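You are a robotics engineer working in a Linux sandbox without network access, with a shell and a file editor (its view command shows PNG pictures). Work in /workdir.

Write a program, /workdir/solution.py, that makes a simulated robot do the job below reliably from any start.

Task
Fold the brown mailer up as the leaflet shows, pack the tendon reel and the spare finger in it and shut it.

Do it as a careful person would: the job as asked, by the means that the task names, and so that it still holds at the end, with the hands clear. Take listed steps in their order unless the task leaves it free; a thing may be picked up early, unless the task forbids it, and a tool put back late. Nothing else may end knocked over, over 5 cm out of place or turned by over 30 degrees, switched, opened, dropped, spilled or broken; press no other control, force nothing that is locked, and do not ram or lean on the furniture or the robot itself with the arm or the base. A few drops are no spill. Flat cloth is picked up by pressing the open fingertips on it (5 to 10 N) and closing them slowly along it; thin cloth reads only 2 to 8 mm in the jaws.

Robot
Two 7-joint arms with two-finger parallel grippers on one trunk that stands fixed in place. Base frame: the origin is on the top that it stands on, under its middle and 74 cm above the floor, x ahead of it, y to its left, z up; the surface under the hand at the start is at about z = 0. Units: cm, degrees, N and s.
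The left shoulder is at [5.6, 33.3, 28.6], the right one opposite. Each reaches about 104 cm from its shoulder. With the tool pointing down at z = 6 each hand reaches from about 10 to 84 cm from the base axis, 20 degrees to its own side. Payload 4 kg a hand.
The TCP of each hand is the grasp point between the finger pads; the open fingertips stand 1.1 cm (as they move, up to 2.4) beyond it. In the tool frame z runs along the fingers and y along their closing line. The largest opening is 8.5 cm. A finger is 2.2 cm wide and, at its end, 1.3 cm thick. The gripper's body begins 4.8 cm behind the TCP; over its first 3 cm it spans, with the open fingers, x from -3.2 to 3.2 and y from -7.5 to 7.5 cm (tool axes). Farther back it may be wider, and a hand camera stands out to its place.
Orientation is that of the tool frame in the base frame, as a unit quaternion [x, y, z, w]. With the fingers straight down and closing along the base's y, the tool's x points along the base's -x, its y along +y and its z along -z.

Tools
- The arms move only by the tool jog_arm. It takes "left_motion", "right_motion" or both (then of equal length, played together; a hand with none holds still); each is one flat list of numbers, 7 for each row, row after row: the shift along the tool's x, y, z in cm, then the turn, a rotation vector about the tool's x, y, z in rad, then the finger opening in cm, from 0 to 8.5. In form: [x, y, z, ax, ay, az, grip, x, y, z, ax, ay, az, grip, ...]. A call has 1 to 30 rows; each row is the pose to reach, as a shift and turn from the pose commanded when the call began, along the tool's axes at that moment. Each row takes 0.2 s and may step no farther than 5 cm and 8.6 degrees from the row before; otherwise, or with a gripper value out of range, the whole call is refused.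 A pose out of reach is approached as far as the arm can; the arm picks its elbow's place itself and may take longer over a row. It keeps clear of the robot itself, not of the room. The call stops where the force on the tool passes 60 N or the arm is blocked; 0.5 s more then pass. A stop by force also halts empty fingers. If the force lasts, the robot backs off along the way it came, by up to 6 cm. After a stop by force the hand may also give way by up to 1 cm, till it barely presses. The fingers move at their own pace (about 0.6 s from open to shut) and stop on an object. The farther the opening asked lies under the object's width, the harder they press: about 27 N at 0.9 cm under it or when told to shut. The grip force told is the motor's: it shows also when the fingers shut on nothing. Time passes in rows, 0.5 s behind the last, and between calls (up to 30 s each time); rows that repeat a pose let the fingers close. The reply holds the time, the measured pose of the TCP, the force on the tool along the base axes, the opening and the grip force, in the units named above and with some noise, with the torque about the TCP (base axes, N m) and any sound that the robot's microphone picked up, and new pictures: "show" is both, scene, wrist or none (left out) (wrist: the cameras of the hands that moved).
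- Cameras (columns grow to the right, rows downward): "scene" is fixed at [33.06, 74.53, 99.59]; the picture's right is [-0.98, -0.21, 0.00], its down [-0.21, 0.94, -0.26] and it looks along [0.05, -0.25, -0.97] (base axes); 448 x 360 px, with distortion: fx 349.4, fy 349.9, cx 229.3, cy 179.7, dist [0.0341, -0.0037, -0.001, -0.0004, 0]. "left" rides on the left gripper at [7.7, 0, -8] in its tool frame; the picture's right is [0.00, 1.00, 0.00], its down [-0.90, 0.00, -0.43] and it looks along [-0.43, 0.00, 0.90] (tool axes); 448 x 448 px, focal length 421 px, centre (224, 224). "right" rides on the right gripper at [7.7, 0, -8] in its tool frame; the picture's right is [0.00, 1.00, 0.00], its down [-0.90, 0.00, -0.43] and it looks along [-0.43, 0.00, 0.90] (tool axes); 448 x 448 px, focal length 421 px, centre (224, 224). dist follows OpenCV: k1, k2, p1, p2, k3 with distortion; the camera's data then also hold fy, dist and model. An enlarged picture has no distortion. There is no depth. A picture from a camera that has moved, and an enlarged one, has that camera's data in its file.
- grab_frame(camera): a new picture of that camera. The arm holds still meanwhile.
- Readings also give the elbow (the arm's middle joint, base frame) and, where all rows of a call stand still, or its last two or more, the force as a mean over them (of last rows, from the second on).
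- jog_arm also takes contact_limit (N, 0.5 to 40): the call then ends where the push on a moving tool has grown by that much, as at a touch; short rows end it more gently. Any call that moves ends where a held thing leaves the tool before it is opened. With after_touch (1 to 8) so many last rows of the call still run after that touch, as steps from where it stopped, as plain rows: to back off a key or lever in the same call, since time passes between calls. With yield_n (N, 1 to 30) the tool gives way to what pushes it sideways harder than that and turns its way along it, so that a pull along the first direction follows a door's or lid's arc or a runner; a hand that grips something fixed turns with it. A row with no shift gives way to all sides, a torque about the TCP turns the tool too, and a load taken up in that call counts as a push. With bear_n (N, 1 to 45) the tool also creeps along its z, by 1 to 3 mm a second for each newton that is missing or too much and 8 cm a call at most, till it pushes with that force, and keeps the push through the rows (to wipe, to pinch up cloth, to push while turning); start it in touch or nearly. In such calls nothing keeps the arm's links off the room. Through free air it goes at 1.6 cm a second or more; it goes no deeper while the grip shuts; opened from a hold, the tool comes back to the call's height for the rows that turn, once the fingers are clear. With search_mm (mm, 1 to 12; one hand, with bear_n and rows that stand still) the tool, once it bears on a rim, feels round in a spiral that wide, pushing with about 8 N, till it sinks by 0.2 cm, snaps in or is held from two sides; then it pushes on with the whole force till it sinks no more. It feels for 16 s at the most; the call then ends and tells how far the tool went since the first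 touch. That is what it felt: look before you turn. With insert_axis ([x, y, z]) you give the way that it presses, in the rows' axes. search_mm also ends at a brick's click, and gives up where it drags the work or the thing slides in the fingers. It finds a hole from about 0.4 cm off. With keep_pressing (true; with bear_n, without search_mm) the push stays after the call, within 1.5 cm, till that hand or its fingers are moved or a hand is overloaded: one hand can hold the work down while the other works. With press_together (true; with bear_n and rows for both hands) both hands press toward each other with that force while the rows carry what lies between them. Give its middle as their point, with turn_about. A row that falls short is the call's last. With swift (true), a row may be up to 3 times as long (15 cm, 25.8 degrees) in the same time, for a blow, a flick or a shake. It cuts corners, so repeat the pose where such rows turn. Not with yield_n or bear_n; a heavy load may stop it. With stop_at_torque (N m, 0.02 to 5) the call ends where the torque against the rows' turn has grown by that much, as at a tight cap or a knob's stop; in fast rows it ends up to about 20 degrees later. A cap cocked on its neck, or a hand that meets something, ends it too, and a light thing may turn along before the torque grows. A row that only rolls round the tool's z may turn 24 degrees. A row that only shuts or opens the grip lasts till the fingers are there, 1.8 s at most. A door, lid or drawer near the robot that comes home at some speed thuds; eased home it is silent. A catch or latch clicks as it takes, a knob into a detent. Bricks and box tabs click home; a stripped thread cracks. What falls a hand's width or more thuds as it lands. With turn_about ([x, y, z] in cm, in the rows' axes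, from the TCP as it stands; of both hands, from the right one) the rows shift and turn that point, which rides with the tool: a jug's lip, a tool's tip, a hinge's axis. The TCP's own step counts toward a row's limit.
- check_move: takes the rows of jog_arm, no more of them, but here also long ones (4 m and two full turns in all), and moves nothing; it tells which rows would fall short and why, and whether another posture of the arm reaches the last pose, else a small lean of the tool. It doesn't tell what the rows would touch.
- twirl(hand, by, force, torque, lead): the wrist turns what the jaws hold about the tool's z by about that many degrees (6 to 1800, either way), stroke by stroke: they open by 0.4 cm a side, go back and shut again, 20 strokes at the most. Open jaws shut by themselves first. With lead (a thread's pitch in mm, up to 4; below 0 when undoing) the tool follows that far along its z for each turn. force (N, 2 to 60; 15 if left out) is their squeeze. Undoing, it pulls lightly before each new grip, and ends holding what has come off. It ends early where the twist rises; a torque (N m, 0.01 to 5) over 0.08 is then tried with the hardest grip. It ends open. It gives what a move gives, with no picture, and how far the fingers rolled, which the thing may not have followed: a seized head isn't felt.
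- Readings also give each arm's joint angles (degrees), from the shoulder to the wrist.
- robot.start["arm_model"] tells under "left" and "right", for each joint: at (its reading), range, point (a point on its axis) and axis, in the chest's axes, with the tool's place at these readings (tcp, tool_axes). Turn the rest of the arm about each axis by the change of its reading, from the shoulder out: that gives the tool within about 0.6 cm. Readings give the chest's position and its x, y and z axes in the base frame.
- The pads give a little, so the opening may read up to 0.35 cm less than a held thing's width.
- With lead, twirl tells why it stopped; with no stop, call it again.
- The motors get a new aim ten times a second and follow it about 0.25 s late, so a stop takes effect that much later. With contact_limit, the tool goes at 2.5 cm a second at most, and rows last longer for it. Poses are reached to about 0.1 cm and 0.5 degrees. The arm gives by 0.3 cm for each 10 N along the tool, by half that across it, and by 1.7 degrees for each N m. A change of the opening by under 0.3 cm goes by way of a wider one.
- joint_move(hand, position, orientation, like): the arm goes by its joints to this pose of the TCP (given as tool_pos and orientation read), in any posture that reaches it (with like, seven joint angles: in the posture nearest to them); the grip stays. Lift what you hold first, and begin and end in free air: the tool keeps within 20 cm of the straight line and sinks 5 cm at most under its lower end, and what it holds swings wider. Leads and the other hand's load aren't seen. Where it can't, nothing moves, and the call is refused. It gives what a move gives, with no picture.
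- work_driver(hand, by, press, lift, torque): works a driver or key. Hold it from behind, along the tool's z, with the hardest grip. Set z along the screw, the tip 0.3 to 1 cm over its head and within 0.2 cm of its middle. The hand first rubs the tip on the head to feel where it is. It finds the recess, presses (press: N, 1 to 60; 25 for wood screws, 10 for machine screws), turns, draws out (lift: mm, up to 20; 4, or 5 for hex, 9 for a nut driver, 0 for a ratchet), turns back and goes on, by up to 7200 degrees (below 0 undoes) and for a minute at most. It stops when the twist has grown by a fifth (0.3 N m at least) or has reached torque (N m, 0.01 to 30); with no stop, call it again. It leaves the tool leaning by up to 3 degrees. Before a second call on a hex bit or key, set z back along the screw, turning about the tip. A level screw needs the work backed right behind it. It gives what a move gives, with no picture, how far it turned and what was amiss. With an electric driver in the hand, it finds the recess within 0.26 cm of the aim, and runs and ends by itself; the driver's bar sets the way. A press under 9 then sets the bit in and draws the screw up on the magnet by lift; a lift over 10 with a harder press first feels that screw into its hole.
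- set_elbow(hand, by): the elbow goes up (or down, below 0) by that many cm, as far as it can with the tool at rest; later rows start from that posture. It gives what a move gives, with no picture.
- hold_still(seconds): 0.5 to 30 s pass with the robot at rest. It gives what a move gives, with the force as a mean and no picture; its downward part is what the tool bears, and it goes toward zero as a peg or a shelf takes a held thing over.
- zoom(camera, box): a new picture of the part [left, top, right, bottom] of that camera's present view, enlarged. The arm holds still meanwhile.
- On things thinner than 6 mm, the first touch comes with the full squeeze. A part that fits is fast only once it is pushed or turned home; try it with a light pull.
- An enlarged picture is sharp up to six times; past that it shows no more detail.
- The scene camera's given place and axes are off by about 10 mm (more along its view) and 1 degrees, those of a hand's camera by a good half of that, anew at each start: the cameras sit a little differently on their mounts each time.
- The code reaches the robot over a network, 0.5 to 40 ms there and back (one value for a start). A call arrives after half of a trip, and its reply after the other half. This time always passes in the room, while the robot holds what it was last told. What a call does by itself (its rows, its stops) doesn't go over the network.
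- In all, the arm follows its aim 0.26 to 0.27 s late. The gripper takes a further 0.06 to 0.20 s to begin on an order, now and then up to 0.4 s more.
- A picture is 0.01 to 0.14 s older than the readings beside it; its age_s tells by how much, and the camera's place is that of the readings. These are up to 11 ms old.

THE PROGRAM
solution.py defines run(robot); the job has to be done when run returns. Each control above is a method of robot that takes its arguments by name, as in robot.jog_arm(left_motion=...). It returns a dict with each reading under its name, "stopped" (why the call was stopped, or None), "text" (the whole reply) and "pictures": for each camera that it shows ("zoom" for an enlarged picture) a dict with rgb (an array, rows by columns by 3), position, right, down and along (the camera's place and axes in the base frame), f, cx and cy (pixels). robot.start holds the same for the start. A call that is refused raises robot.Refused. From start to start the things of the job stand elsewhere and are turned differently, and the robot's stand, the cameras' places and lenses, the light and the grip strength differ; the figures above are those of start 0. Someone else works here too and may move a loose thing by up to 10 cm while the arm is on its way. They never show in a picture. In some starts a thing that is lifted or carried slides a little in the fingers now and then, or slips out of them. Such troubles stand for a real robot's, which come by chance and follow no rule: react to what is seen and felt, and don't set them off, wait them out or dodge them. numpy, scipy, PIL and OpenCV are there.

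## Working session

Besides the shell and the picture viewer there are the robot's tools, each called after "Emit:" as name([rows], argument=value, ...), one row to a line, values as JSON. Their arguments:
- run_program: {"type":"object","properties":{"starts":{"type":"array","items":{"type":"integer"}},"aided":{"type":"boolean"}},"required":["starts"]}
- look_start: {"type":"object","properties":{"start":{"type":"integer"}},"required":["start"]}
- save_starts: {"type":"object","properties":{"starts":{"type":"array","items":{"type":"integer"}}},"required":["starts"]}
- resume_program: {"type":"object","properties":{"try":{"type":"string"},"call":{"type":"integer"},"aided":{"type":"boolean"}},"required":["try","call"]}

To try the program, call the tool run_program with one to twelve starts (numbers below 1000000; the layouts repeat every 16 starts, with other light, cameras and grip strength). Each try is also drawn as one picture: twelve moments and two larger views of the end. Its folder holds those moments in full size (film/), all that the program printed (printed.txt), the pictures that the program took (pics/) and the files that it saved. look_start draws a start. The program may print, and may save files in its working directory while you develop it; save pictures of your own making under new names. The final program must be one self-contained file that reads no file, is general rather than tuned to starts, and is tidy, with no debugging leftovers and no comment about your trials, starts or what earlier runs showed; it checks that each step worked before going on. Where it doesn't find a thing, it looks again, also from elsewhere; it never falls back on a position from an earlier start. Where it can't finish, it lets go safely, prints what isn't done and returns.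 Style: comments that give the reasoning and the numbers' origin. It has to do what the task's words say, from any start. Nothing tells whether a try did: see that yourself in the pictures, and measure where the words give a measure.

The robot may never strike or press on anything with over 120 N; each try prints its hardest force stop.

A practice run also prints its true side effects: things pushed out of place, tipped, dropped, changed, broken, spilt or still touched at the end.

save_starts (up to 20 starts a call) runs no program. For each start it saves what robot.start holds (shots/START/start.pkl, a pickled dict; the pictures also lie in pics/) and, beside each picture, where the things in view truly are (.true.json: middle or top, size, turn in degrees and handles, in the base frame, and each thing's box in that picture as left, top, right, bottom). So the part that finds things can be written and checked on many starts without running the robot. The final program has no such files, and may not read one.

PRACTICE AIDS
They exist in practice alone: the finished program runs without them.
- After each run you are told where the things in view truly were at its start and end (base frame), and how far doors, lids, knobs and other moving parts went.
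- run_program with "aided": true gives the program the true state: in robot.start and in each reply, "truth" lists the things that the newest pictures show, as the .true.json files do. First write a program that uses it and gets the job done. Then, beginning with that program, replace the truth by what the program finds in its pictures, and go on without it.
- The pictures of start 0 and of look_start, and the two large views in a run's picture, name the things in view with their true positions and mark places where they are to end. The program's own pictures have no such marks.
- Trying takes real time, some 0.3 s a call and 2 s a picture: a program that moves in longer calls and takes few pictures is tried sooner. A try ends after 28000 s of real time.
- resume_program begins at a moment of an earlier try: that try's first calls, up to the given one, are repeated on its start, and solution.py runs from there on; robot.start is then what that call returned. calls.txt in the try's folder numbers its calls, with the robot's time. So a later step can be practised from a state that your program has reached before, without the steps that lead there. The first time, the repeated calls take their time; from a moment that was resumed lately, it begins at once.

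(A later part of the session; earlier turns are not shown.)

```bash
cd /workdir; ls; ls src dev; wc -l src/*.py dev/*.py; cat build
```

```text
__pycache__
build
dev
geo.py
mk
ortho.py
pics
rs
runs
sheet
shots
solution.py
src
start0
t.py
tab.py
v
dev:
aid.py
diag.py
e1.py
e2.py
e3.py
e4.py
e5.py
e6.py
gm.py
kin.py
lay.py
lib0.py
m1.py
m2.py
m3.py
m4.py
m5.py
m6.py
m7.py
m8.py
off.py
opt_ear.py
rect.py
state.py
tables.py
vlib.py

src:
a_core.py
b_strokes.py
c_plan.py
d_arms.py
e_views.py
g_job.py
   290 src/a_core.py
   516 src/b_strokes.py
   343 src/c_plan.py
    99 src/d_arms.py
   361 src/e_views.py
   291 src/g_job.py
    79 dev/aid.py
    18 dev/diag.py
    19 dev/e1.py
    19 dev/e2.py
    35 dev/e3.py
    12 dev/e4.py
    23 dev/e5.py
    16 dev/e6.py
    20 dev/gm.py
    11 dev/kin.py
     7 dev/lay.py
   122 dev/lib0.py
    15 dev/m1.py
    12 dev/m2.py
    27 dev/m3.py
    24 dev/m4.py
    24 dev/m5.py
     5 dev/m6.py
     5 dev/m7.py
    30 dev/m8.py
    24 dev/off.py
    17 dev/opt_ear.py
    13 dev/rect.py
     2 dev/state.py
    17 dev/tables.py
    29 dev/vlib.py
  2525 total
#!/bin/sh
# ./build main.py : src parts + development stand-ins + a main
cat src/[a-e]_*.py src/g_*.py dev/tables.py dev/aid.py "$@" > solution.py; python -m py_compile solution.py
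```

```bash
cd /workdir; cat src/a_core.py src/b_strokes.py
```

```text
"""Fold the brown mailer as its leaflet shows, pack the reel and the spare finger, and shut it.

One hand holds the card while the other bends one crease at a time.  Every bend is a stroke
written in the mailer's own frame; a small planner picks the hand, its lean and the hold, and
slides the card to a better place on the table when nothing fits where it lies.
Units: cm, degrees, N, s.
"""
import functools
import itertools
from collections import namedtuple

import cv2
import numpy as np
from scipy import ndimage, optimize, sparse
from scipy.sparse.csgraph import dijkstra
from scipy.spatial.transform import Rotation

X, Y, Z = np.eye(3)
HANDS = ('left', 'right')
OTHER = {'left': 'right', 'right': 'left'}
SIGN = {'left': -1, 'right': 1}          # of the mailer's sides, along its own X


class Trouble(Exception):
    """A step cannot be done or did not work."""


# ---------------------------------------------------------------------------- small geometry

def norm(v):
    return np.sqrt((np.asarray(v) ** 2).sum(-1))


def unit(v):
    return np.asarray(v, float) / norm(v)[..., None]


def rot(axis, degrees):
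    """Rotation matrices about one axis; degrees may be an array."""
    x, y, z = unit(axis)
    cross = np.array([[0, -z, y], [z, 0, -x], [-y, x, 0]])
    a = np.radians(degrees)[..., None, None]
    return np.eye(3) + np.sin(a) * cross + (1 - np.cos(a)) * (cross @ cross)


def apply(R, v):
    return (R @ np.asarray(v, float)[..., None])[..., 0]


def rotvec(R):
    return Rotation.from_matrix(R).as_rotvec()


def wrap(degrees):
    return (np.asarray(degrees) + 180) % 360 - 180


def heading(v):
    return np.degrees(np.arctan2(v[..., 1], v[..., 0]))


def ramp(x, start, end):
    """0 before start, 1 after end, linear between."""
    return float(np.clip((x - start) / (end - start), 0, 1))


def upright(yaw):
    """The tool pointing straight down, its x (the camera's side) towards this heading."""
    return rot(Z, yaw) @ np.diag([1., -1., -1.])


def leaned(R, towards, degrees):
    """The tool R with its wrist leaned towards a level direction."""
    return rot((-towards[1], towards[0], 0), degrees) @ R


def lean_of(R):
    return np.degrees(np.arccos(np.clip(-R[..., 2, 2], -1, 1)))


def to_world(site, points):
    """Mailer frame to base frame; a site is the mailer's (x, y, yaw)."""
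    site = np.asarray(site, float)
    return apply(rot(Z, site[..., 2]), points) + site * [1, 1, 0]


# ---------------------------------------------------------------------------- the card
# Mailer frame: origin under the middle of the base, +Y towards the lid, +X to its right.
# The outline and the creases were measured in rectified close-ups of the flat blank.

CARD = 0.24                               # thickness; the creases lie at half of it
HALF_X, HALF_Y, HEIGHT = 8.7, 5.1, 6.05   # creases round the base, and the walls' height
LID, TUCK, WING_X, EAR_X = 10.0, 5.5, 7.75, 8.4
SIDE_END = 21.25                          # free edge of an inner wall in the flat blank
Panel = namedtuple('Panel', 'parent crease out outline')   # out: from the crease, when flat


def _panels():
    def both(half):
        return np.array(half + [(-x, y) for x, y in half[::-1]])

    panels = {
        'base': Panel(None, 0, Y, both([(8.7, -5.1), (8.7, 5.1)])),
        'front wall': Panel('base', 5.1, -Y, both([(8.4, -11.15), (8.4, -5.1)])),
        'back wall': Panel('base', 5.1, Y, both([(8.4, 5.1), (8.4, 11.15)])),
        'lid': Panel('back wall', 11.15, Y, both([(7.75, 11.15), (7.75, 21.15)])),
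        'tuck flap': Panel('lid', 21.15, Y, both([(7.3, 21.15), (7.3, 24.4), (6.65, 26.0), (5.0, 26.65)])),
    }
    ear = np.array([(8.4, 5.4), (13.15, 5.4), (13.15, 9.4), (10.7, 10.9), (8.4, 11.0)])
    wing = np.array([(7.75, 11.4), (8.6, 11.5), (10.7, 12.9), (13.0, 15.6), (13.0, 18.8), (7.75, 20.6)])
    for side, s in SIGN.items():
        for name, parent, crease, outline in (
                ('front ear', 'front wall', EAR_X, ear * [1, -1]),
                ('back ear', 'back wall', EAR_X, ear),
                ('lid wing', 'lid', WING_X, wing),
                ('outer wall', 'base', 8.7, [(8.7, -5.2), (14.75, -5.2), (14.75, 5.2), (8.7, 5.2)]),
                ('wall top', f'{side} outer wall', 14.75, [(14.75, -4.9), (15.35, -4.9), (15.35, 4.9), (14.75, 4.9)]),
                ('inner wall', f'{side} wall top', 15.35, [(15.35, -4.85), (21.25, -4.65), (21.25, 4.65), (15.35, 4.85)])):
            panels[f'{side} {name}'] = Panel(parent, crease, s * X, np.array(outline) * [s, 1])
    return panels


PANELS = _panels()


def along_outline(outline, spacing):
    """Points round a closed polygon, about so far apart."""
    ends = np.roll(outline, -1, 0)
    return np.concatenate([np.linspace(a, b, int(np.ceil(norm(b - a) / spacing)), endpoint=False)
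                           for a, b in zip(outline, ends)])


def within(outline, points, margin=0.):
    contour = outline.astype('f4')
    return np.array([cv2.pointPolygonTest(contour, (float(x), float(y)), True) > margin for x, y in points], bool)


def spread_over(outline):
    """Rim and face of a panel as points, closer together than the hand's thinnest link (1.3)."""
    low, high = outline.min(0), outline.max(0)
    grid = np.mgrid[low[0]:high[0]:1.1, low[1]:high[1]:1.1].reshape(2, -1).T
    return np.concatenate([along_outline(outline, 0.8), grid[within(outline, grid, 0.4)]])


DOTS = {name: spread_over(panel.outline) for name, panel in PANELS.items()}


@functools.lru_cache(maxsize=4096)
def _hinge(name, degrees):
    out, crease = PANELS[name].out, PANELS[name].crease
    turn = rot(np.cross(out, Z), degrees)
    pivot = out * crease + Z * CARD / 2
    return turn, pivot - turn @ pivot


def placement(name, folds):
    """(R, t) that take a panel from the flat blank to where these fold angles put it."""
    R, t = np.eye(3), np.zeros(3)
    while name != 'base':
        if folds.get(name):
            turn, shift = _hinge(name, float(folds[name]))
            R, t = turn @ R, turn @ t + shift
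        name = PANELS[name].parent
    return R, t


def on_panel(name, flat, folds, level=CARD / 2):
    """Where points of the flat blank are; level 0 is the outer face and CARD the inner one."""
    R, t = placement(name, folds)
    flat = np.asarray(flat, float)
    return flat @ R[:, :2].T + R[:, 2] * level + t


def raised_dots(folds, names=PANELS):
    """Points of the card that stand above the table, in the mailer frame."""
    dots = np.concatenate([on_panel(name, DOTS[name], folds) for name in names])
    return np.concatenate([dots[dots[:, 2] > 0.5], [[0, 0, -99]]])


# ---------------------------------------------------------------------------- hand and arm
# Sizes in the tool frame, from side views of the gripper and from touching the table with it.

PAD_X, PAD_Y = 1.1, 0.72                  # half width and thickness of a fingertip
OPEN = 8.5
Pose = namedtuple('Pose', 'p R grip')


def tip_z(grip):
    """How far the fingertips stand beyond the TCP; they swing back as they open."""
    return np.interp(grip, [0, 2, 4, 6, 8.5], [2.4, 2.43, 2.25, 1.87, 1.09])


@functools.lru_cache(maxsize=256)
def hand_boxes(grip):
    """The hand as boxes (x0, x1, |y|0, |y|1, z0, z1); the first two are the finger's end."""
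    t, h = tip_z(grip), grip / 2
    return np.array([
        (-1.1, 1.1, h, h + 0.72, t - 3.7, t),                    # pad
        (-0.8, 0.8, h + 0.6, h + 1.4, t - 3.6, t - 0.55),        # back of the finger
        (-1.95, 1.95, h + 0.1, h + 1.7, t - 4.8, t - 3.3),       # its joint
        (-0.8, 0.8, h + 1.4, h + 3.1, t - 5.7, t - 4.1),         # its lever
        (-1.95, 1.95, h * 0.7, h + 1.3, -6.5, t - 4.6),          # inner link
        (-1.3, 1.3, 6.0, 7.45, -6.5, -2.9),                      # outer link: stays out when shut
        (-1.95, 1.95, -1, 2.8, -6.5, -4.8),                      # palm
        (-1.95, 1.95, -1, 7.0, -9.7, -6.3),
        (-5.3, 0, -1, 1.6, -12.5, -8.3),                         # plug
        (-4.0, 4.0, -1, 4.0, -31, -9.5),                         # body and wrist
        (4.0, 10.6, -1, 1.6, -13, -8.0),                         # hand camera
        (3.0, 8.4, -1, 4.9, -17.5, -13.8)])                      # the wrist's own camera housing


def hand_gap(pose, dots, parts=slice(None)):
    """Least distance, axis by axis, from some parts of the hand to a set of points."""
    q = ((dots - pose.p) @ pose.R).astype('f4')
    q[:, 1] = abs(q[:, 1])
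    q = q[(abs(q[:, 0] - 2.6) < 11) & (q[:, 1] < 10.5) & (q[:, 2] < 5.5)].T[:, :, None]
    if not q.size:
        return 3.
    b = hand_boxes(pose.grip)[parts].T.astype('f4')
    return min(3., float(np.maximum(b[0::2, None] - q, q - b[1::2, None]).max(0).min()))


def lowest_link(pose):
    """Height of the hand's lowest point other than the fingers' ends."""
    b = hand_boxes(pose.grip)[2:]
    x, y, z = pose.R[2]
    return pose.p[2] + ((b[:, :2] * x).min(1) - b[:, 3] * abs(y) + (b[:, 4:] * z).min(1)).min()


# The same hand as balls (x, y, z, radius) for the rougher tests against the room and the other arm.
BALLS = np.array([(0, s * y, z, r) for s in (1, -1)
                  for y, z, r in ((0.6, 1.0, 1.3), (1.2, -2.0, 2.2), (6.7, -4.0, 1.5), (5.8, -7.6, 2.4))]
                 + [(0, 0, -7, 3.4), (-0.6, 0, -11.5, 5.0), (8.5, 0, -10.2, 2.6), (6, 2.6, -15.6, 2.9),
                    (6, -2.6, -15.6, 2.9), (0, 0, -18, 4.5), (0, 0, -24.5, 4.9), (0, 0, -31, 6.0)])
BALL_SPREAD = np.zeros((len(BALLS), 3))
BALL_SPREAD[[0, 1, 4, 5], 1] = 0.5, 0.5, -0.5, -0.5             # the fingers' balls move with the opening
LINK_RADII = np.array([5.3] * 10)
ARM_RADII = np.concatenate([BALLS[:, 3], LINK_RADII])

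# The arm, from robot.start['arm_model']: shoulder, upper arm, forearm, wrist centre to TCP.
SHOULDER = {'left': np.array([6, 33, 28.58]), 'right': np.array([6, -33, 28.58])}
UPPER_ARM, FOREARM, WRIST = 42.08, 31.43, 30.95


def hand_balls(p, R, grip):
    local = BALLS[:, :3] + np.asarray(grip)[..., None, None] * BALL_SPREAD
    return p[..., None, :] + local @ np.swapaxes(R, -1, -2)


def posture(hand, p, R):
    """Elbow, wrist and ease of the arm with its elbow up, as the robot carries it.

    Ease is the least margin to a joint's limit, in cm or in steps of 3 to 5 degrees; it is
    negative where the pose should not be asked for.
    """
    axis = R[..., 2]
    wrist = p - WRIST * axis
    span = norm(wrist - SHOULDER[hand])
    towards = (wrist - SHOULDER[hand]) / span[..., None]
    level = norm(towards[..., :2]) + 1e-9
    cosine = np.clip((UPPER_ARM ** 2 + span ** 2 - FOREARM ** 2) / (2 * UPPER_ARM * span), -1, 1)
    up = (Z - towards * towards[..., 2:]) / level[..., None]
    elbow = SHOULDER[hand] + UPPER_ARM * (towards * cosine[..., None] + up * np.sqrt(1 - cosine ** 2)[..., None])
    fore = np.einsum('...i,...ij->...j', unit(wrist - elbow), R)     # the forearm in tool axes
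    bend = np.degrees(np.arccos(np.clip(fore[..., 2], -1, 1)))       # joint 6
    roll = heading(fore)                                             # joint 7
    sideways = (towards[..., 0] * axis[..., 1] - towards[..., 1] * axis[..., 0]) / level
    under = (unit(wrist - elbow) * up).sum(-1) * (axis * towards).sum(-1) \
        - (unit(wrist - elbow) * towards).sum(-1) * (axis * up).sum(-1)
    twist = np.degrees(np.arctan2(abs(sideways), under))             # joint 5
    ease = np.minimum.reduce([71.5 - span, span - 25.5, span * level - 12,
                              (113 - bend) / 3, (bend - 14) / 3, (160 - abs(roll)) / 4, (110 - twist) / 5,
                              (165 - abs(heading(towards))) / 5])
    return elbow, wrist, ease


def arm_balls(hand, p, R, grip, elbow=None):
    """Centres of the balls of hand, forearm and upper arm (ARM_RADII), and the arm's ease."""
    usual, wrist, ease = posture(hand, p, R)
    elbow = (usual if elbow is None else elbow)[..., None, :]
    fore = elbow + (wrist[..., None, :] - elbow) * np.linspace(0, 0.8, 5)[:, None]
    upper = SHOULDER[hand] + (elbow - SHOULDER[hand]) * np.linspace(0.17, 0.83, 5)[:, None]
    return np.concatenate([hand_balls(p, R, grip), fore, upper], -2), ease


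def balls_gap(a, a_radii, b, b_radii):
    """Least gap between two sets of balls; leading axes broadcast."""
    squared = (a ** 2).sum(-1)[..., :, None] + (b ** 2).sum(-1)[..., None, :] - 2 * a @ np.swapaxes(b, -1, -2)
    return (np.sqrt(np.maximum(squared, 0)) - a_radii[:, None] - b_radii).min((-1, -2))


# ---------------------------------------------------------------------------- holds
# The blank weighs a quarter of a newton, so the second hand has to hold it for every bend.
# Two fingertips set apart keep it from pivoting.

Hold = namedtuple('Hold', 'kind side pose hover')


def backed_off(pose, by):
    return pose._replace(p=pose.p - pose.R[:, 2] * by)


def swivelled(pose, pivot, turn):
    return Pose(pivot + turn @ (pose.p - pivot), turn @ pose.R, pose.grip)


def press(kind, side, spot, yaw, lean, grip):
    """Both fingertips on a spot of the card; the tool leans about the line through them."""
    R = upright(yaw)
    R = leaned(R, R[:, 0], lean)
    tip = np.array(spot, float) + Z * PAD_X * abs(np.sin(np.radians(lean)))
    pose = Pose(tip - R[:, 2] * tip_z(grip), R, grip)
    return Hold(kind, side, pose, pose._replace(p=pose.p + Z * 2.5 - R[:, 2] * 2.5))


ERECT = {'back wall': 85, 'front wall': 88, 'lid': -43}     # how the box stands once its sides are locked


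def on_lid_end(folds, x, camera, depth, grip=0):
    """The jaws round the tuck flap, in line with it, so deep from its free edge."""
    R = leaned(upright(camera), Y, 90 - folds['back wall'] - folds['lid'] - folds.get('tuck flap', 0))
    return Pose(on_panel('tuck flap', (x, 21.15 + TUCK - depth), folds) - R[:, 2] * tip_z(0), R, grip)


def _holds():
    holds = []
    leans = (-38, -20, 0, 20, 35)
    # One tip on the base, behind the reach of the overbent front wall, yet far enough from the
    # back crease that lifting the wall (3 N) cannot prise the base up.
    for x, angle, turn, lean in itertools.product((-6.5, 0, 6.5), range(0, 181, 30), (-90, 90), leans):
        spot = np.array([x, 2.0, CARD]) + rot(Z, angle) @ X * 3.5
        if abs(spot[0]) <= 6.6:
            holds.append(press('base', None, spot, angle + turn, lean, 6.3))
    for side, s in SIGN.items():
        for yaw, lean in itertools.product(range(0, 360, 30), leans):
            grip = 5 + 1.8 * np.cos(np.radians(yaw)) ** 2        # the flap is wider than it is long
            holds.append(press('flap', side, (17.7 * s, 0, CARD), yaw, lean, grip))
        for yaw, lean in itertools.product((0, 180), (0, 15, 30, 45)):
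            R = leaned(upright(yaw), s * X, lean)
            for x in (2.5, 4, 5.5):                               # beside the thumb notch
                pose = Pose(np.array([x * s, -HALF_Y, 3.0]) - R[:, 2] * tip_z(0), R, 0)
                holds.append(Hold('pinch', side, pose, backed_off(Pose(pose.p - Y * 1.0, R, 5.6), 7)))
< truncated lines 343-534 >
..., opening), side_folds(side, folds, raised, rolled)

    def lifting(rolled, away=0., up=0.):
        """At first the hand leans outwards, which keeps its inner finger above the outer wall."""
        x, z = edge(0, rolled)
        pose, now = at(x + away, z + up - below, grip, 0, rolled)
        return swivelled(pose, out * x + Z * z, rot(np.cross(Z, out), 18 * ramp(rolled, 40, 10))), now

    path = [lifting(0, 1.2, 5), lifting(0, 1.2), lifting(0)] + [lifting(rolled, -0.1) for rolled in range(2, 47, 4)]
    (x, z), (shut_x, shut_z) = edge(0, 46), edge(0, 90)
    centre, depth = shut_x - CARD / 2, shut_z - (z - below)
    for share in (0.2, 0.4, 0.6, 0.8, 1, 1, 1, 1):
        opening = grip * (1 - share)
        path.append(at((x - grip / 2) * (1 - share) + centre * share + opening / 2, z - below, opening, 0, 45 + 45 * share))
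    for raised in [*range(6, 91, 6), 90, 90, 90]:
        x, z = edge(raised, 90 - raised)
        path.append(at(x - CARD / 2, z - depth, 0, raised, 90 - raised))
    path += [at(x + 0.8 * opening, z - depth, opening, 90 - 6 * opening, 6 * opening) for opening in (1.7, 3.4, 5.1, grip, grip)]
    return path + [at(x + 0.8 * grip, z + 1.5, grip, 40, 36)]


def roll_stroke(side, folds, y, camera, lean):
    """Roll a raised side's inner wall over the ears and squeeze until its tab clicks home.

    One finger of the half open jaws leads the inner wall over.  By then the other one has come
    down outside the outer wall, and shutting the jaws finishes the fold.
    """
    out, R, grip = SIGN[side] * X, leaned(upright(camera), Y, lean), 4.6

    def leading(raised, rolled, away=0.):
        now = side_folds(side, folds, raised, rolled)
        x, z = side_point(side, now, 2.3)
        slope = np.radians(raised + rolled)
        shoulder = max(0.68 * np.sin(slope) + 0.55 * np.cos(slope), 0) / max(np.sin(slope), 0.5)
        return astride(R, out, x + shoulder + away + PAD_Y + grip, y, z, grip), now

    def squeezing(opening, height, slack, rolled):
        x = HALF_X + CARD / 2 + slack - max(0.84 - opening, 0) / 2
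        return astride(R, out, x, y, height, opening), side_folds(side, folds, 90, rolled)

    start = leading(40, 36, 2)
    path = [(backed_off(start[0], 4), start[1]), start]
    path += [leading(*state) for state in ((40, 36), (45, 38), (50, 40), (54, 44), (58, 49), (62, 55), (65, 62), (68, 69), (70, 76),
                                           (72, 83), (74, 90), (75, 97), (77, 103))]
    path += [squeezing(*row) for row in ((grip, 5.8, 1.2, 96), (grip, 5.4, 0.6, 100), (grip, 4.7, 0.3, 110), (grip, 4.0, 0.3, 119),
                                         (4.2, 3.4, 0.3, 128), (3.4, 3.0, 0.3, 140), (2.6, 3.0, 0.3, 150),
                                         (1.8, 3.0, 0.2, 162), (1.2, 3.0, 0.1, 172))]
    path += [squeezing(0.6, 3.0, 0, 180)] * 3 + [squeezing(0.6, height, 0, 180) for height in (2.8, 2.6, 2.4, 2.2, 2.2)]
    opened = squeezing(3.0, 3.0, 1.08, 180)
    return path + [opened] * 3 + [(backed_off(opened[0], 7), opened[1])]


def wing_stroke(name, folds, yaw, outward, forward):
    """Lift a wing's edge on the flank of the shut fingers, then lay it flat on the lid with their tip."""
    out, furthest, rest = PANELS[name].out, 175, 92
    R = leaned(leaned(upright(yaw), out, outward), -Y, forward)
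    shaft = -R[:, 2] @ placement('lid', folds)[0]                 # towards the wrist, in the lid's axes
    flush = np.degrees(np.arctan2(shaft[2], shaft @ out))         # the wing's angle when it lies along the fingers

    def at(angle, pressing=True):
        now, level = {**folds, name: angle}, {**folds, name: max(angle, flush)}
        edge = [on_panel(name, (out[0] * 13, 17.2), state) for state in (now, level)]
        pose = pushing(name, (out[0] * (13 - 1.6), 17.2 - 1.6 * shaft[1]), level, R)
        return pose._replace(p=pose.p + edge[0] - edge[1]), {**folds, name: angle if pressing else max(angle, rest)}

    below = at(-14)[0]
    easing = [at(angle, False) for angle in range(furthest - 15, rest - 20, -15)]
    return ([(below._replace(p=below.p + out * 3 + Z), folds), (below, folds)]
            + [at(angle) for angle in [*range(0, furthest, 10)] + [furthest] * 12]
            + easing + [(backed_off(easing[-1][0], 5), easing[-1][1])])


def tuck_stroke(folds, x, camera):
    """Take the tuck flap in the jaws and turn it up, no further than square.

    What it has left of its spring presses on the front wall and is what keeps the lid shut.
    No hold is needed: the leaning lid passes the moment on to the table.
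    """
    furthest, rest = 100, 48

    def at(angle, grip=0, depth=3.):
        now = {**folds, 'tuck flap': angle}
        return on_lid_end(now, x, camera, depth, grip), now

    path = [at(0, OPEN, depth) for depth in (-3, 3)] + [at(0, grip) for grip in (6, 4, 2, 0, 0, 0, 0)]
    path += [at(angle) for angle in [*range(6, furthest, 6)] + [furthest] * 4 + [*range(furthest - 7, rest, -7)]]
    return path + [at(rest, grip) for grip in (2, 4, 6, 6)] + [at(rest, 6, -3)]


def shut_stroke(folds, x, camera, sideways):
    """Bring the lid over with one fingertip while the other keeps the tuck flap bent.

    The flap's edge only clears the front wall when it is bent to 106 degrees, more than it keeps
    by itself.  Lid and flap form a roof, and the half open jaws come down on its two slopes.
    """
    loose, first = folds['tuck flap'], folds['back wall'] + folds['lid'] - 90

    def at(tilt, tuck, lean, behind=1.2, grip=OPEN):
        """The lid leans forward by `tilt`, the hand back by `lean`; the rear tip is so far `behind` the ridge."""
        wall = np.interp(tilt, [first, -25], [folds['back wall'], 91])
        now = {**folds, 'back wall': wall, 'lid': 90 + tilt - wall, 'tuck flap': tuck}
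        R = leaned(leaned(upright(camera), X, sideways), Y, lean)
        corner = R @ [-PAD_X * np.sign(round(R[2, 0], 3)), np.sign(R[1, 1]) * grip / 2, tip_z(grip)]
        return Pose(on_panel('lid', (x, 21.15 - behind), now, 0) - corner, R, grip), now

    def roof(tilt, tuck, lean, down):
        """The front tip is so far down the flap; the rule of sines gives the rest."""
        front, rear, ridge = np.sin(np.radians([tilt + tuck - 90 + lean, 90 - tilt - lean, tuck]))
        return at(tilt, tuck, lean, down * front / rear, down * ridge / rear + 0.1)

    start = at(first, loose, 46)[0]
    start = start._replace(p=start.p + Y * 1.5 - Z)
    path = [(backed_off(start, 7), folds), (start, folds)]
    path += [at(tilt, loose, np.interp(tilt, [first, 22], [46, 38])) for tilt in range(first, 22, 7)]
    path += [at(22, loose, 38, grip=grip) for grip in (7, 5.5, 4.7, 4.7)]
    knots = np.array([(24, loose, 32, 3.6), (32, 62, 18, 3.6), (39, 76, 8, 3.6), (45, 90, 0, 3.6), (49, 102, 0, 3.6), (52, 111, 0, 3.5),
                      (58, 111, 0, 2.9), (64, 110, 0, 2.35), (70, 104, 0, 1.8)])
    path += [roof(*row) for a, b in zip(knots, knots[1:]) for row in np.linspace(a, b, 3, endpoint=False)]
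    path += [at(tilt, 100, 0, 5.25, grip) for tilt, grip in ((70, 5.1), (72, 5.3), (74, 5.6), (76, 5.9), (77, 6.2), (78, 6.5), (79, 6.8), (80, 6.8))]
    path += [at(tilt, 90, 0, 5.25, 6.8) for tilt in (83, 86, 88, 90, 91, 91, 91, 91)]
    return path + [(backed_off(path[-1][0], 5), path[-1][1])]


# ---------------------------------------------------------------------------- steps

def some(items, count):
    """So many items spread evenly over a list, with both of its ends."""
    return [items[k] for k in np.linspace(0, len(items) - 1, count).round().astype(int)]


def stacked(poses):
    return Pose(*(np.array(part, float) for part in zip(*poses)))


class Step:
    """One bend, with all the strokes and holds that keep clear of the card and of each other."""

    def __init__(self, kind, subject, folds, touched, make, choices, may_hold):
        self.kind, self.subject, self.before = kind, subject, folds
        self.touched, self.make, self.choices, self.may_hold = touched, make, list(choices), may_hold
        self.after = make(*self.choices[0])[-1][1]
        self.strokes = None

    def prepare(self):
        if self.strokes is not None:
            return self
        states = [folds for _, folds in self.make(*self.choices[0])]
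        keys = sorted({0, 1, *some(range(2, len(states)), 22)})
        others = [name for name in PANELS if name not in self.touched]
        dots = {k: (raised_dots(states[k], self.touched), raised_dots(states[k], others)) for k in keys}
        self.strokes, room = [], []
        for choice in self.choices:
            stroke = [pose for pose, _ in self.make(*choice)]
            gap = min(hand_gap(stroke[0]._replace(p=p), dots[0][1]) for p in np.linspace(stroke[0].p, stroke[1].p, 4))
            for k in keys:
                # The links may graze the flap that is being pushed; it gives way.
                gap = min(gap, hand_gap(stroke[k], dots[k][0], slice(2, None)) + 0.6,
                          hand_gap(stroke[k], dots[k][1]), lowest_link(stroke[k]) - CARD)
                if gap < 0.3:
                    break
            else:
                self.strokes.append(stroke)
                room.append(gap)
        self.stroke_room = np.array(room)
        self.keys = stacked([stacked([stroke[0], *some(stroke[1:], 7)]) for stroke in self.strokes])

        if not self.may_hold:
            self.holds, self.apart, self.twist = [None], np.full((len(room), 1), 9.), np.zeros((len(room), 1))
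            return self

        swept = np.concatenate([part for k in keys for part in dots[k]])
        self.holds, room = [], []
        for hold in filter(self.may_hold, HOLDS):
            gripped = {'pinch': ['front wall'], 'lid': ['lid', 'tuck flap'], 'rim': [f'{hold.side} {part}' for part in (
                'outer wall', 'wall top', 'inner wall', 'front ear', 'back ear')]}.get(hold.kind, [])
            rest = np.concatenate([raised_dots(states[k], set(PANELS) - set(gripped)) for k in keys]) if gripped else swept
            opened = hold.pose._replace(grip=hold.hover.grip)
            gap = min(hand_gap(opened, np.concatenate(dots[0]), slice(2, None)), hand_gap(hold.pose, rest) + (0.5 if hold.kind == 'rim' else 0.2),
                      hand_gap(hold.hover, np.concatenate(dots[0])), lowest_link(hold.pose) - CARD)
            if gap >= 0.3:
                self.holds.append(hold)
                room.append(gap)
        self.hold_room = np.array(room)
        self.hold_poses = stacked([hold.pose for hold in self.holds])
        self.hovers = stacked([hold.hover for hold in self.holds])
        holder = hand_balls(*self.hold_poses)[:, None]
        radii = BALLS[:, 3] + 1.0 * (BALLS[:, 2] < -20)           # the robot keeps its wrists further apart
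        self.apart = np.array([balls_gap(hand_balls(*stacked(some(stroke, 16))), radii, holder, radii).min(1)
                               for stroke in self.strokes])
        waiting = hand_balls(*stacked([stroke[0] for stroke in self.strokes]))[:, None]
        self.apart = np.minimum(self.apart, balls_gap(waiting, radii, hand_balls(*self.hovers), radii))
        # A push that passes the holder at a distance twists the card under it; it slips near 130 N cm.
        self.twist = np.zeros_like(self.apart)
        if self.kind == 'wall':
            tips = [poses.p + poses.R[..., 2] * 2 for poses in (stacked([stroke[2] for stroke in self.strokes]), self.hold_poses)]
            self.twist = abs(tips[0][:, None, 0] - tips[1][:, 0]) * LIFTS[self.subject].push
            self.apart = np.minimum(self.apart, (105 - self.twist) / 10)
        return self


def wall_step(name, folds):
    front = name == 'front wall'
    choices = itertools.product((-5.5, -2.6, 2.6, 5.5) if front else (-3.8, 3.8), (-90, 90), (0, -14, 14, -28, 28), (0, 10))
    touched = [name] if front else [name, 'lid', 'tuck flap']
    return Step('wall', name, folds, touched, lambda *choice: wall_stroke(name, folds, *choice), choices,
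                lambda hold: hold.kind == ('base' if front else 'flap'))


def upright_step(folds):
    choices = itertools.product((-4, 0, 4), (0, 180), (0, -12, 12))
    return Step('upright', 'back wall', folds, ['back wall', 'lid', 'tuck flap'], lambda *choice: upright_stroke(folds, *choice),
                choices, lambda hold: hold.kind == 'flap')


def ear_step(side, end, folds):
    name = f'{side} {end} ear'
    if end == 'front':
        choices = [(yaw, [(0, *lean)] * 5) for yaw in range(0, 360, 30) for lean in itertools.product((0, 18, 34), (-15, 0, 15))]
    else:
        choices = [(yaw, [(0, *first), (-10, 48, 5), (-33, 24 + last / 2, -5), (-58, 9 + last, -13), (turn, last, -20)])
                   for yaw in (-20, -8, 4, 160, 172, 184) for first in ((52, 6), (48, 15)) for last in (3, 17, 30) for turn in (-70, -88)]
    return Step('ear', name, folds, [name], lambda *choice: ear_stroke(name, folds, *choice), choices,
                lambda hold: hold.kind == 'pinch')


def side_step(side, kind, folds):
    touched = [f'{side} {part}' for part in ('outer wall', 'wall top', 'inner wall', 'front ear', 'back ear')]
    choices = itertools.product((-2.4, 2.4) if kind == 'side' else (-1.2, 0, 1.2), (-90, 90), (0, -12, 12, -24, -36))
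    stroke = side_stroke if kind == 'side' else roll_stroke
    return Step(kind, side, folds, touched, lambda *choice: stroke(side, folds, *choice), choices,
                lambda hold: hold.kind == 'pinch')


def wing_step(side, folds):
    name = f'{side} lid wing'
    choices = itertools.product(range(0, 360, 30), (25, 36, 47), (-10, 8, 26))
    return Step('wing', name, folds, [name], lambda *choice: wing_stroke(name, folds, *choice), choices,
                lambda hold: hold.kind == 'lid')


def tuck_step(folds):
    choices = itertools.product((-2.5, 0, 2.5), (0, 180))
    return Step('tuck', 'tuck flap', folds, ['tuck flap'], lambda *choice: tuck_stroke(folds, *choice), choices, None)


def shut_step(folds):
    choices = itertools.product((-2.5, 0, 2.5), (0, 180), (0, -10, 10, -20, 20))
    return Step('shut', 'lid', folds, ['lid', 'tuck flap', 'front wall'], lambda *choice: shut_stroke(folds, *choice),
                choices, lambda hold: hold.kind == 'rim')


def leaflet_steps():
    """The bends in the leaflet's order; the packing comes before the first wing."""
    steps = []

    def add(make, *arguments):
        steps.append(make(*arguments, steps[-1].after if steps else {}))

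    add(wall_step, 'front wall')
    add(wall_step, 'back wall')
    add(upright_step)
    steps[-1].after = {**steps[-1].after, 'front wall': 90}       # from here on it is held upright
    for side, end in itertools.product(SIGN, ('back', 'front')):
        add(ear_step, side, end)
    for side, kind in itertools.product(('right', 'left'), ('side', 'roll')):
        add(side_step, side, kind)
    steps[-1].after = {**steps[-1].after, **ERECT}
    for side in SIGN:
        add(wing_step, side)
    add(tuck_step)
    add(shut_step)
    return steps
```

```bash
cd /workdir; sed -n 48,250p src/b_strokes.py
```

```text
        for yaw, lean in itertools.product((0, 180), (0, 15, 30, 45)):
            R = leaned(upright(yaw), s * X, lean)
            for x in (2.5, 4, 5.5):                               # beside the thumb notch
                pose = Pose(np.array([x * s, -HALF_Y, 3.0]) - R[:, 2] * tip_z(0), R, 0)
                holds.append(Hold('pinch', side, pose, backed_off(Pose(pose.p - Y * 1.0, R, 5.6), 7)))
        # On top of a finished side: the tips lie across its outer edge and leave the wing room to pass.
        # Leaned further, they would squeeze the box out sideways.
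        for yaw, lean, y in itertools.product((0, 180), (15, 22), (0.5, -1)):
            R = leaned(upright(yaw), s * X, lean)
            slope = R[:, 0] * np.sign(R[0, 0]) * s
            tip = np.array([(HALF_X + CARD / 2) * s, y, HEIGHT + CARD]) + slope * (PAD_X - 0.7)
            pose = Pose(tip - R[:, 2] * tip_z(5.5), R, 5.5)
            holds.append(Hold('rim', side, pose, pose._replace(p=pose.p + Z * 1.5 + s * X * 2.5)))
    for x, camera in itertools.product((-2.5, 0, 2.5), (0, 180)):  # deep enough to hold the lid itself
        holds.append(Hold('lid', None, on_lid_end(ERECT, x, camera, 6.6), on_lid_end(ERECT, x, camera, -0.4, OPEN)))
    return holds


HOLDS = _holds()


# ---------------------------------------------------------------------------- strokes
# A crease gives elastically up to 13 degrees, yields at 1 N cm for each cm of its length, and
# when let go keeps 0.56 of the largest bend.  So a flap that is to stand near 90 degrees is
# bent to about 145.  A stroke is a list of (pose of the tool, fold angles meanwhile).

KEEPS = 0.5
TIP_CORNERS = np.array([(i * x, j * y, z) for i in (1, -1) for j in (1, -1)
                        for x, y, z in ((PAD_X, PAD_Y, 2.4), (0.8, 1.4, 1.85))])


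def low_corner(R, out, grip=0):
    """From the TCP to the lowest point of the fingertips' side that faces against `out`."""
    across = int(np.argmax(abs(out @ R[:, :2])))
    half = np.array([PAD_X, grip / 2 + PAD_Y])
    corner = -half * np.sign(R[2, :2].round(3))
    corner[across] = -half[across] * np.sign(out @ R[:, across])
    return R @ np.append(corner, tip_z(grip))


def pushing(name, flat, folds, R):
    """The shut fingers just touching the outer face of a panel at a point of it."""
    normal = -placement(name, folds)[0][:, 2]
    corners = TIP_CORNERS @ R.T
    height = corners @ normal
    weights = np.exp((height.min() - height) / 0.35)             # hands over smoothly between corners
    offset = weights @ corners / weights.sum()
    return Pose(on_panel(name, flat, folds, 0) - offset + normal * (offset @ normal - height.min()), R, 0)


# A flat flap is started by friction on its free edge.  Long flaps bow under that push; `top` is
# the shape that the first lift ends in, and `rest` what the creases keep of it.
Lift = namedtuple('Lift', 'panel out reach push top rest')
LIFTS = {'front wall': Lift('front wall', -Y, HALF_Y + HEIGHT, 12, {'front wall': 40}, {'front wall': 17}),
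         'back wall': Lift('tuck flap', Y, HALF_Y + HEIGHT + LID + TUCK, 4.5,
                           {'back wall': 7, 'lid': 29, 'tuck flap': 8}, {'lid': 6, 'tuck flap': 1})}
ON_PAD = 1.5                              # how far above the fingertip a raised edge is to ride


def swung(lift, folds, inward=0.):
    """From a flat flap's free edge to a point of its outer face, `inward` from that edge."""
    name, reach = lift.panel, lift.reach - inward
    while PANELS[name].crease > reach:
        name = PANELS[name].parent
    return on_panel(name, lift.out[:2] * reach, folds, 0) - lift.out * lift.reach


def first_lift(lift, touching, folds):
    """The poses that start a flat flap: over the table beside its edge, on it, at the edge, and up."""
    beside = touching.p + lift.out * 1.3
    return [(touching._replace(p=p), folds) for p in (beside + Z * 3.5, beside, touching.p, touching.p + swung(lift, lift.top))]


def wall_stroke(name, folds, x, camera, sideways, forward):
    """Raise the front or the back wall by its free edge and overbend it.

    A fingertip pressed against the edge takes it along an arc by friction.  Once the flap is
    steep, the tip pushes its face.  The back wall is led by the far end of the lid, which bows
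    meanwhile.  The tip stays there: sliding towards the wall would buckle the lid's crease.
    """
    lift, front = LIFTS[name], name == 'front wall'
    R = leaned(leaned(upright(camera), X, sideways), -lift.out, forward)
    touching = Pose(lift.out * lift.reach + X * x - low_corner(R, lift.out), R, 0)
    furthest = 143 if front else 134
    rest = {**folds, **({name: 74} if front else {name: 58, 'lid': 16})}

    def at(angle, preload=0.):
        shape = {name: angle}
        if not front:
            shape['lid'] = np.interp(angle, [0, 9, 45, 65, 90], [6, 26, 29, 29, 20])
            shape['tuck flap'] = np.interp(angle, [0, 9, 50, 70], [1, 6, 6, 2])
        steep = ramp(sum(shape.values()), 80 + forward, 95 + forward)
        p = touching.p + swung(lift, shape, preload * (1 - steep) + ON_PAD * steep) + R[:, 2] * ON_PAD * (1 - steep) + Z * 0.2 * steep
        return touching._replace(p=p), {**folds, **shape}

    first = 17 if front else 0
    angles = np.arange(20, furthest, 7) if front else [1.5, 3, 5, 7, *np.arange(9, furthest, 5)]
    path = first_lift(lift, touching, folds) + [at(first, -1.0)] * 3 + [at(first)]
    path += [at(angle, 0.1 * ramp(angle, 65, 40)) for angle in angles] + [at(furthest)] * 5
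    for angle in np.arange(furthest - 8, 61 if front else 45, -8):
        pose, shape = at(angle)
        path.append((pose, shape if angle > rest[name] else rest))
    return path + [(pose._replace(p=pose.p + lift.out + Z * 5), rest)]


def upright_stroke(folds, x, camera, sideways):
    """Set the back wall upright and the lid leaning back, out of the hands' way.

    A leaning wall holds its ears too high for the sides to roll over them.  The jaws take the
    tuck flap deep enough to hold the lid as well, and use the lid as a push rod on the wall.
    """
    R = leaned(upright(camera), X, sideways)
    rest = {**folds, 'back wall': 88, 'lid': -43, 'left back ear': -46, 'right back ear': -46}

    def at(wall, lid, grip=0, further=0.):
        now = {**folds, 'back wall': wall, 'lid': lid}
        along = leaned(R, Y, 90 - wall - lid)
        tip = on_panel('lid', (x, 21.15 + TUCK - 6.6 - further), now)
        return Pose(tip - along[:, 2] * tip_z(0), along, grip), now

    first = folds['back wall'], folds['lid']
    path = [at(*first, OPEN, further) for further in (-8, -5, -2.5, 0)] + [at(*first, grip) for grip in (6, 4, 2, 0, 0, 0, 0)]
    path += [at(wall, np.interp(wall, [first[0], 70, 90, 150], [first[1], 2, -18, -60])) for wall in range(first[0] + 5, 147, 5)]
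    path += [at(*state) for state in ((150, -60), (165, -75), (150, -66), (138, -60), (126, -54), (114, -48), (106, -45))]
    path += [at(106, -45, grip) for grip in (2, 4, 6, OPEN, OPEN)]
    return path + [(at(106, -45, OPEN, further)[0], rest) for further in (-4, -8)]


EAR_KNOTS = (-46, -15, 20, 70, 166)


def ear_stroke(name, folds, yaw, leans):
    """Push an ear round its upright crease with the shut fingers, almost flat against its wall.

    It then rests square.  One that stuck out would ride up the rising side and lay its wall back.
    `leans` lists the hand's turn and its lean (outwards, away from the box) at EAR_KNOTS.
    """
    out, back = PANELS[name].out, 'back' in name
    away, furthest, rest = (Y if back else -Y), 166, 88

    def at(angle, pressing=True):
        late = ramp(angle, 0, 70)                                 # by then the knuckles have to clear the walls
        flat = (out[0] * (EAR_X + 4.2 - 1.0 * late), away[1] * (HALF_Y + 3.3 + 0.8 * late))
        now = {**folds, name: angle}
        if pressing and back:                                     # the free wall gives a little under the push
            now['back wall'] += 6 * np.cos(np.radians(angle))
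        turn, outwards, further = (np.interp(angle, EAR_KNOTS, part) for part in np.transpose(leans))
        lean = out * outwards + away * further
        R = leaned(upright((yaw + turn) * out[0]), lean + 1e-9, norm(lean))
        return pushing(name, flat, now, R), {**now, name: angle if pressing else max(angle, rest)}

    start = min(folds.get(name, 0), 0)
    panel = placement(name, folds)[0]
    behind = at(start, False)[0]
    behind = behind._replace(p=behind.p - panel[:, 2] * 1.3)
    easing = [at(angle, False) for angle in range(furthest - 14, rest - 20, -14)]
    return ([(behind._replace(p=behind.p + panel @ out * 3 + out + Z), folds), (behind, folds)]
            + [at(angle) for angle in [*range(start, 30, 7), *range(35, furthest, 11)] + [furthest] * 5]
            + easing + [(backed_off(easing[-1][0], 5), easing[-1][1])])


def side_folds(side, folds, raised, rolled):
    """The outer wall pushes the ears in as it rises.  Of the double crease, the first one yields first."""
    ears = {f'{side} {end} ear': max(folds[f'{side} {end} ear'], raised) for end in ('front', 'back')}
    inner = max(min(0.4 * rolled, 14), rolled - 90)
    return {**folds, **ears, f'{side} outer wall': raised, f'{side} wall top': rolled - inner, f'{side} inner wall': inner}


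def astride(R, out, x, y, height, grip):
    """The jaws closing along `out`, with the outer finger's pad at x and the tips at a height."""
    low = low_corner(R, out, grip)
    return Pose(out * (x - grip / 2) + Y * (y - low[1]) + Z * (height - low[2]), R, grip)


def side_point(side, folds, inward=0.):
    """Distance from the middle and height of a point on an inner wall's outer face."""
    point = on_panel(f'{side} inner wall', (SIGN[side] * (SIDE_END - inward), 0), folds, 0)
    return point[0] * SIGN[side], point[2]


SIDE_TILT = 3.5                           # lifts a flat side's edge 1.8 cm off the table


def side_stroke(side, folds, y, camera, lean):
    """Raise a side's outer wall, while the holder tilts the card so that a finger gets below its edge.

    The double crease above the wall is only half as strong as its own, so a push on the free edge
    raises the inner wall instead.  That serves as a handle: the jaws shut on it and pull it up.
    """
    out, R, grip = SIGN[side] * X, leaned(upright(camera), Y, lean), 6.8
    below = 1.2                                                   # the tip, under the edge

    def edge(raised, rolled):
        return side_point(side, side_folds(side, folds, raised, rolled))

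    def at(x, height, opening, raised, rolled):
        return astride(R, out, x, y, height, opening), side_folds(side, folds, raised, rolled)

    def lifting(rolled, away=0., up=0.):
        """At first the hand leans outwards, which keeps its inner finger above the outer wall."""
        x, z = edge(0, rolled)
        pose, now = at(x + away, z + up - below, grip, 0, rolled)
        return swivelled(pose, out * x + Z * z, rot(np.cross(Z, out), 18 * ramp(rolled, 40, 10))), now
```

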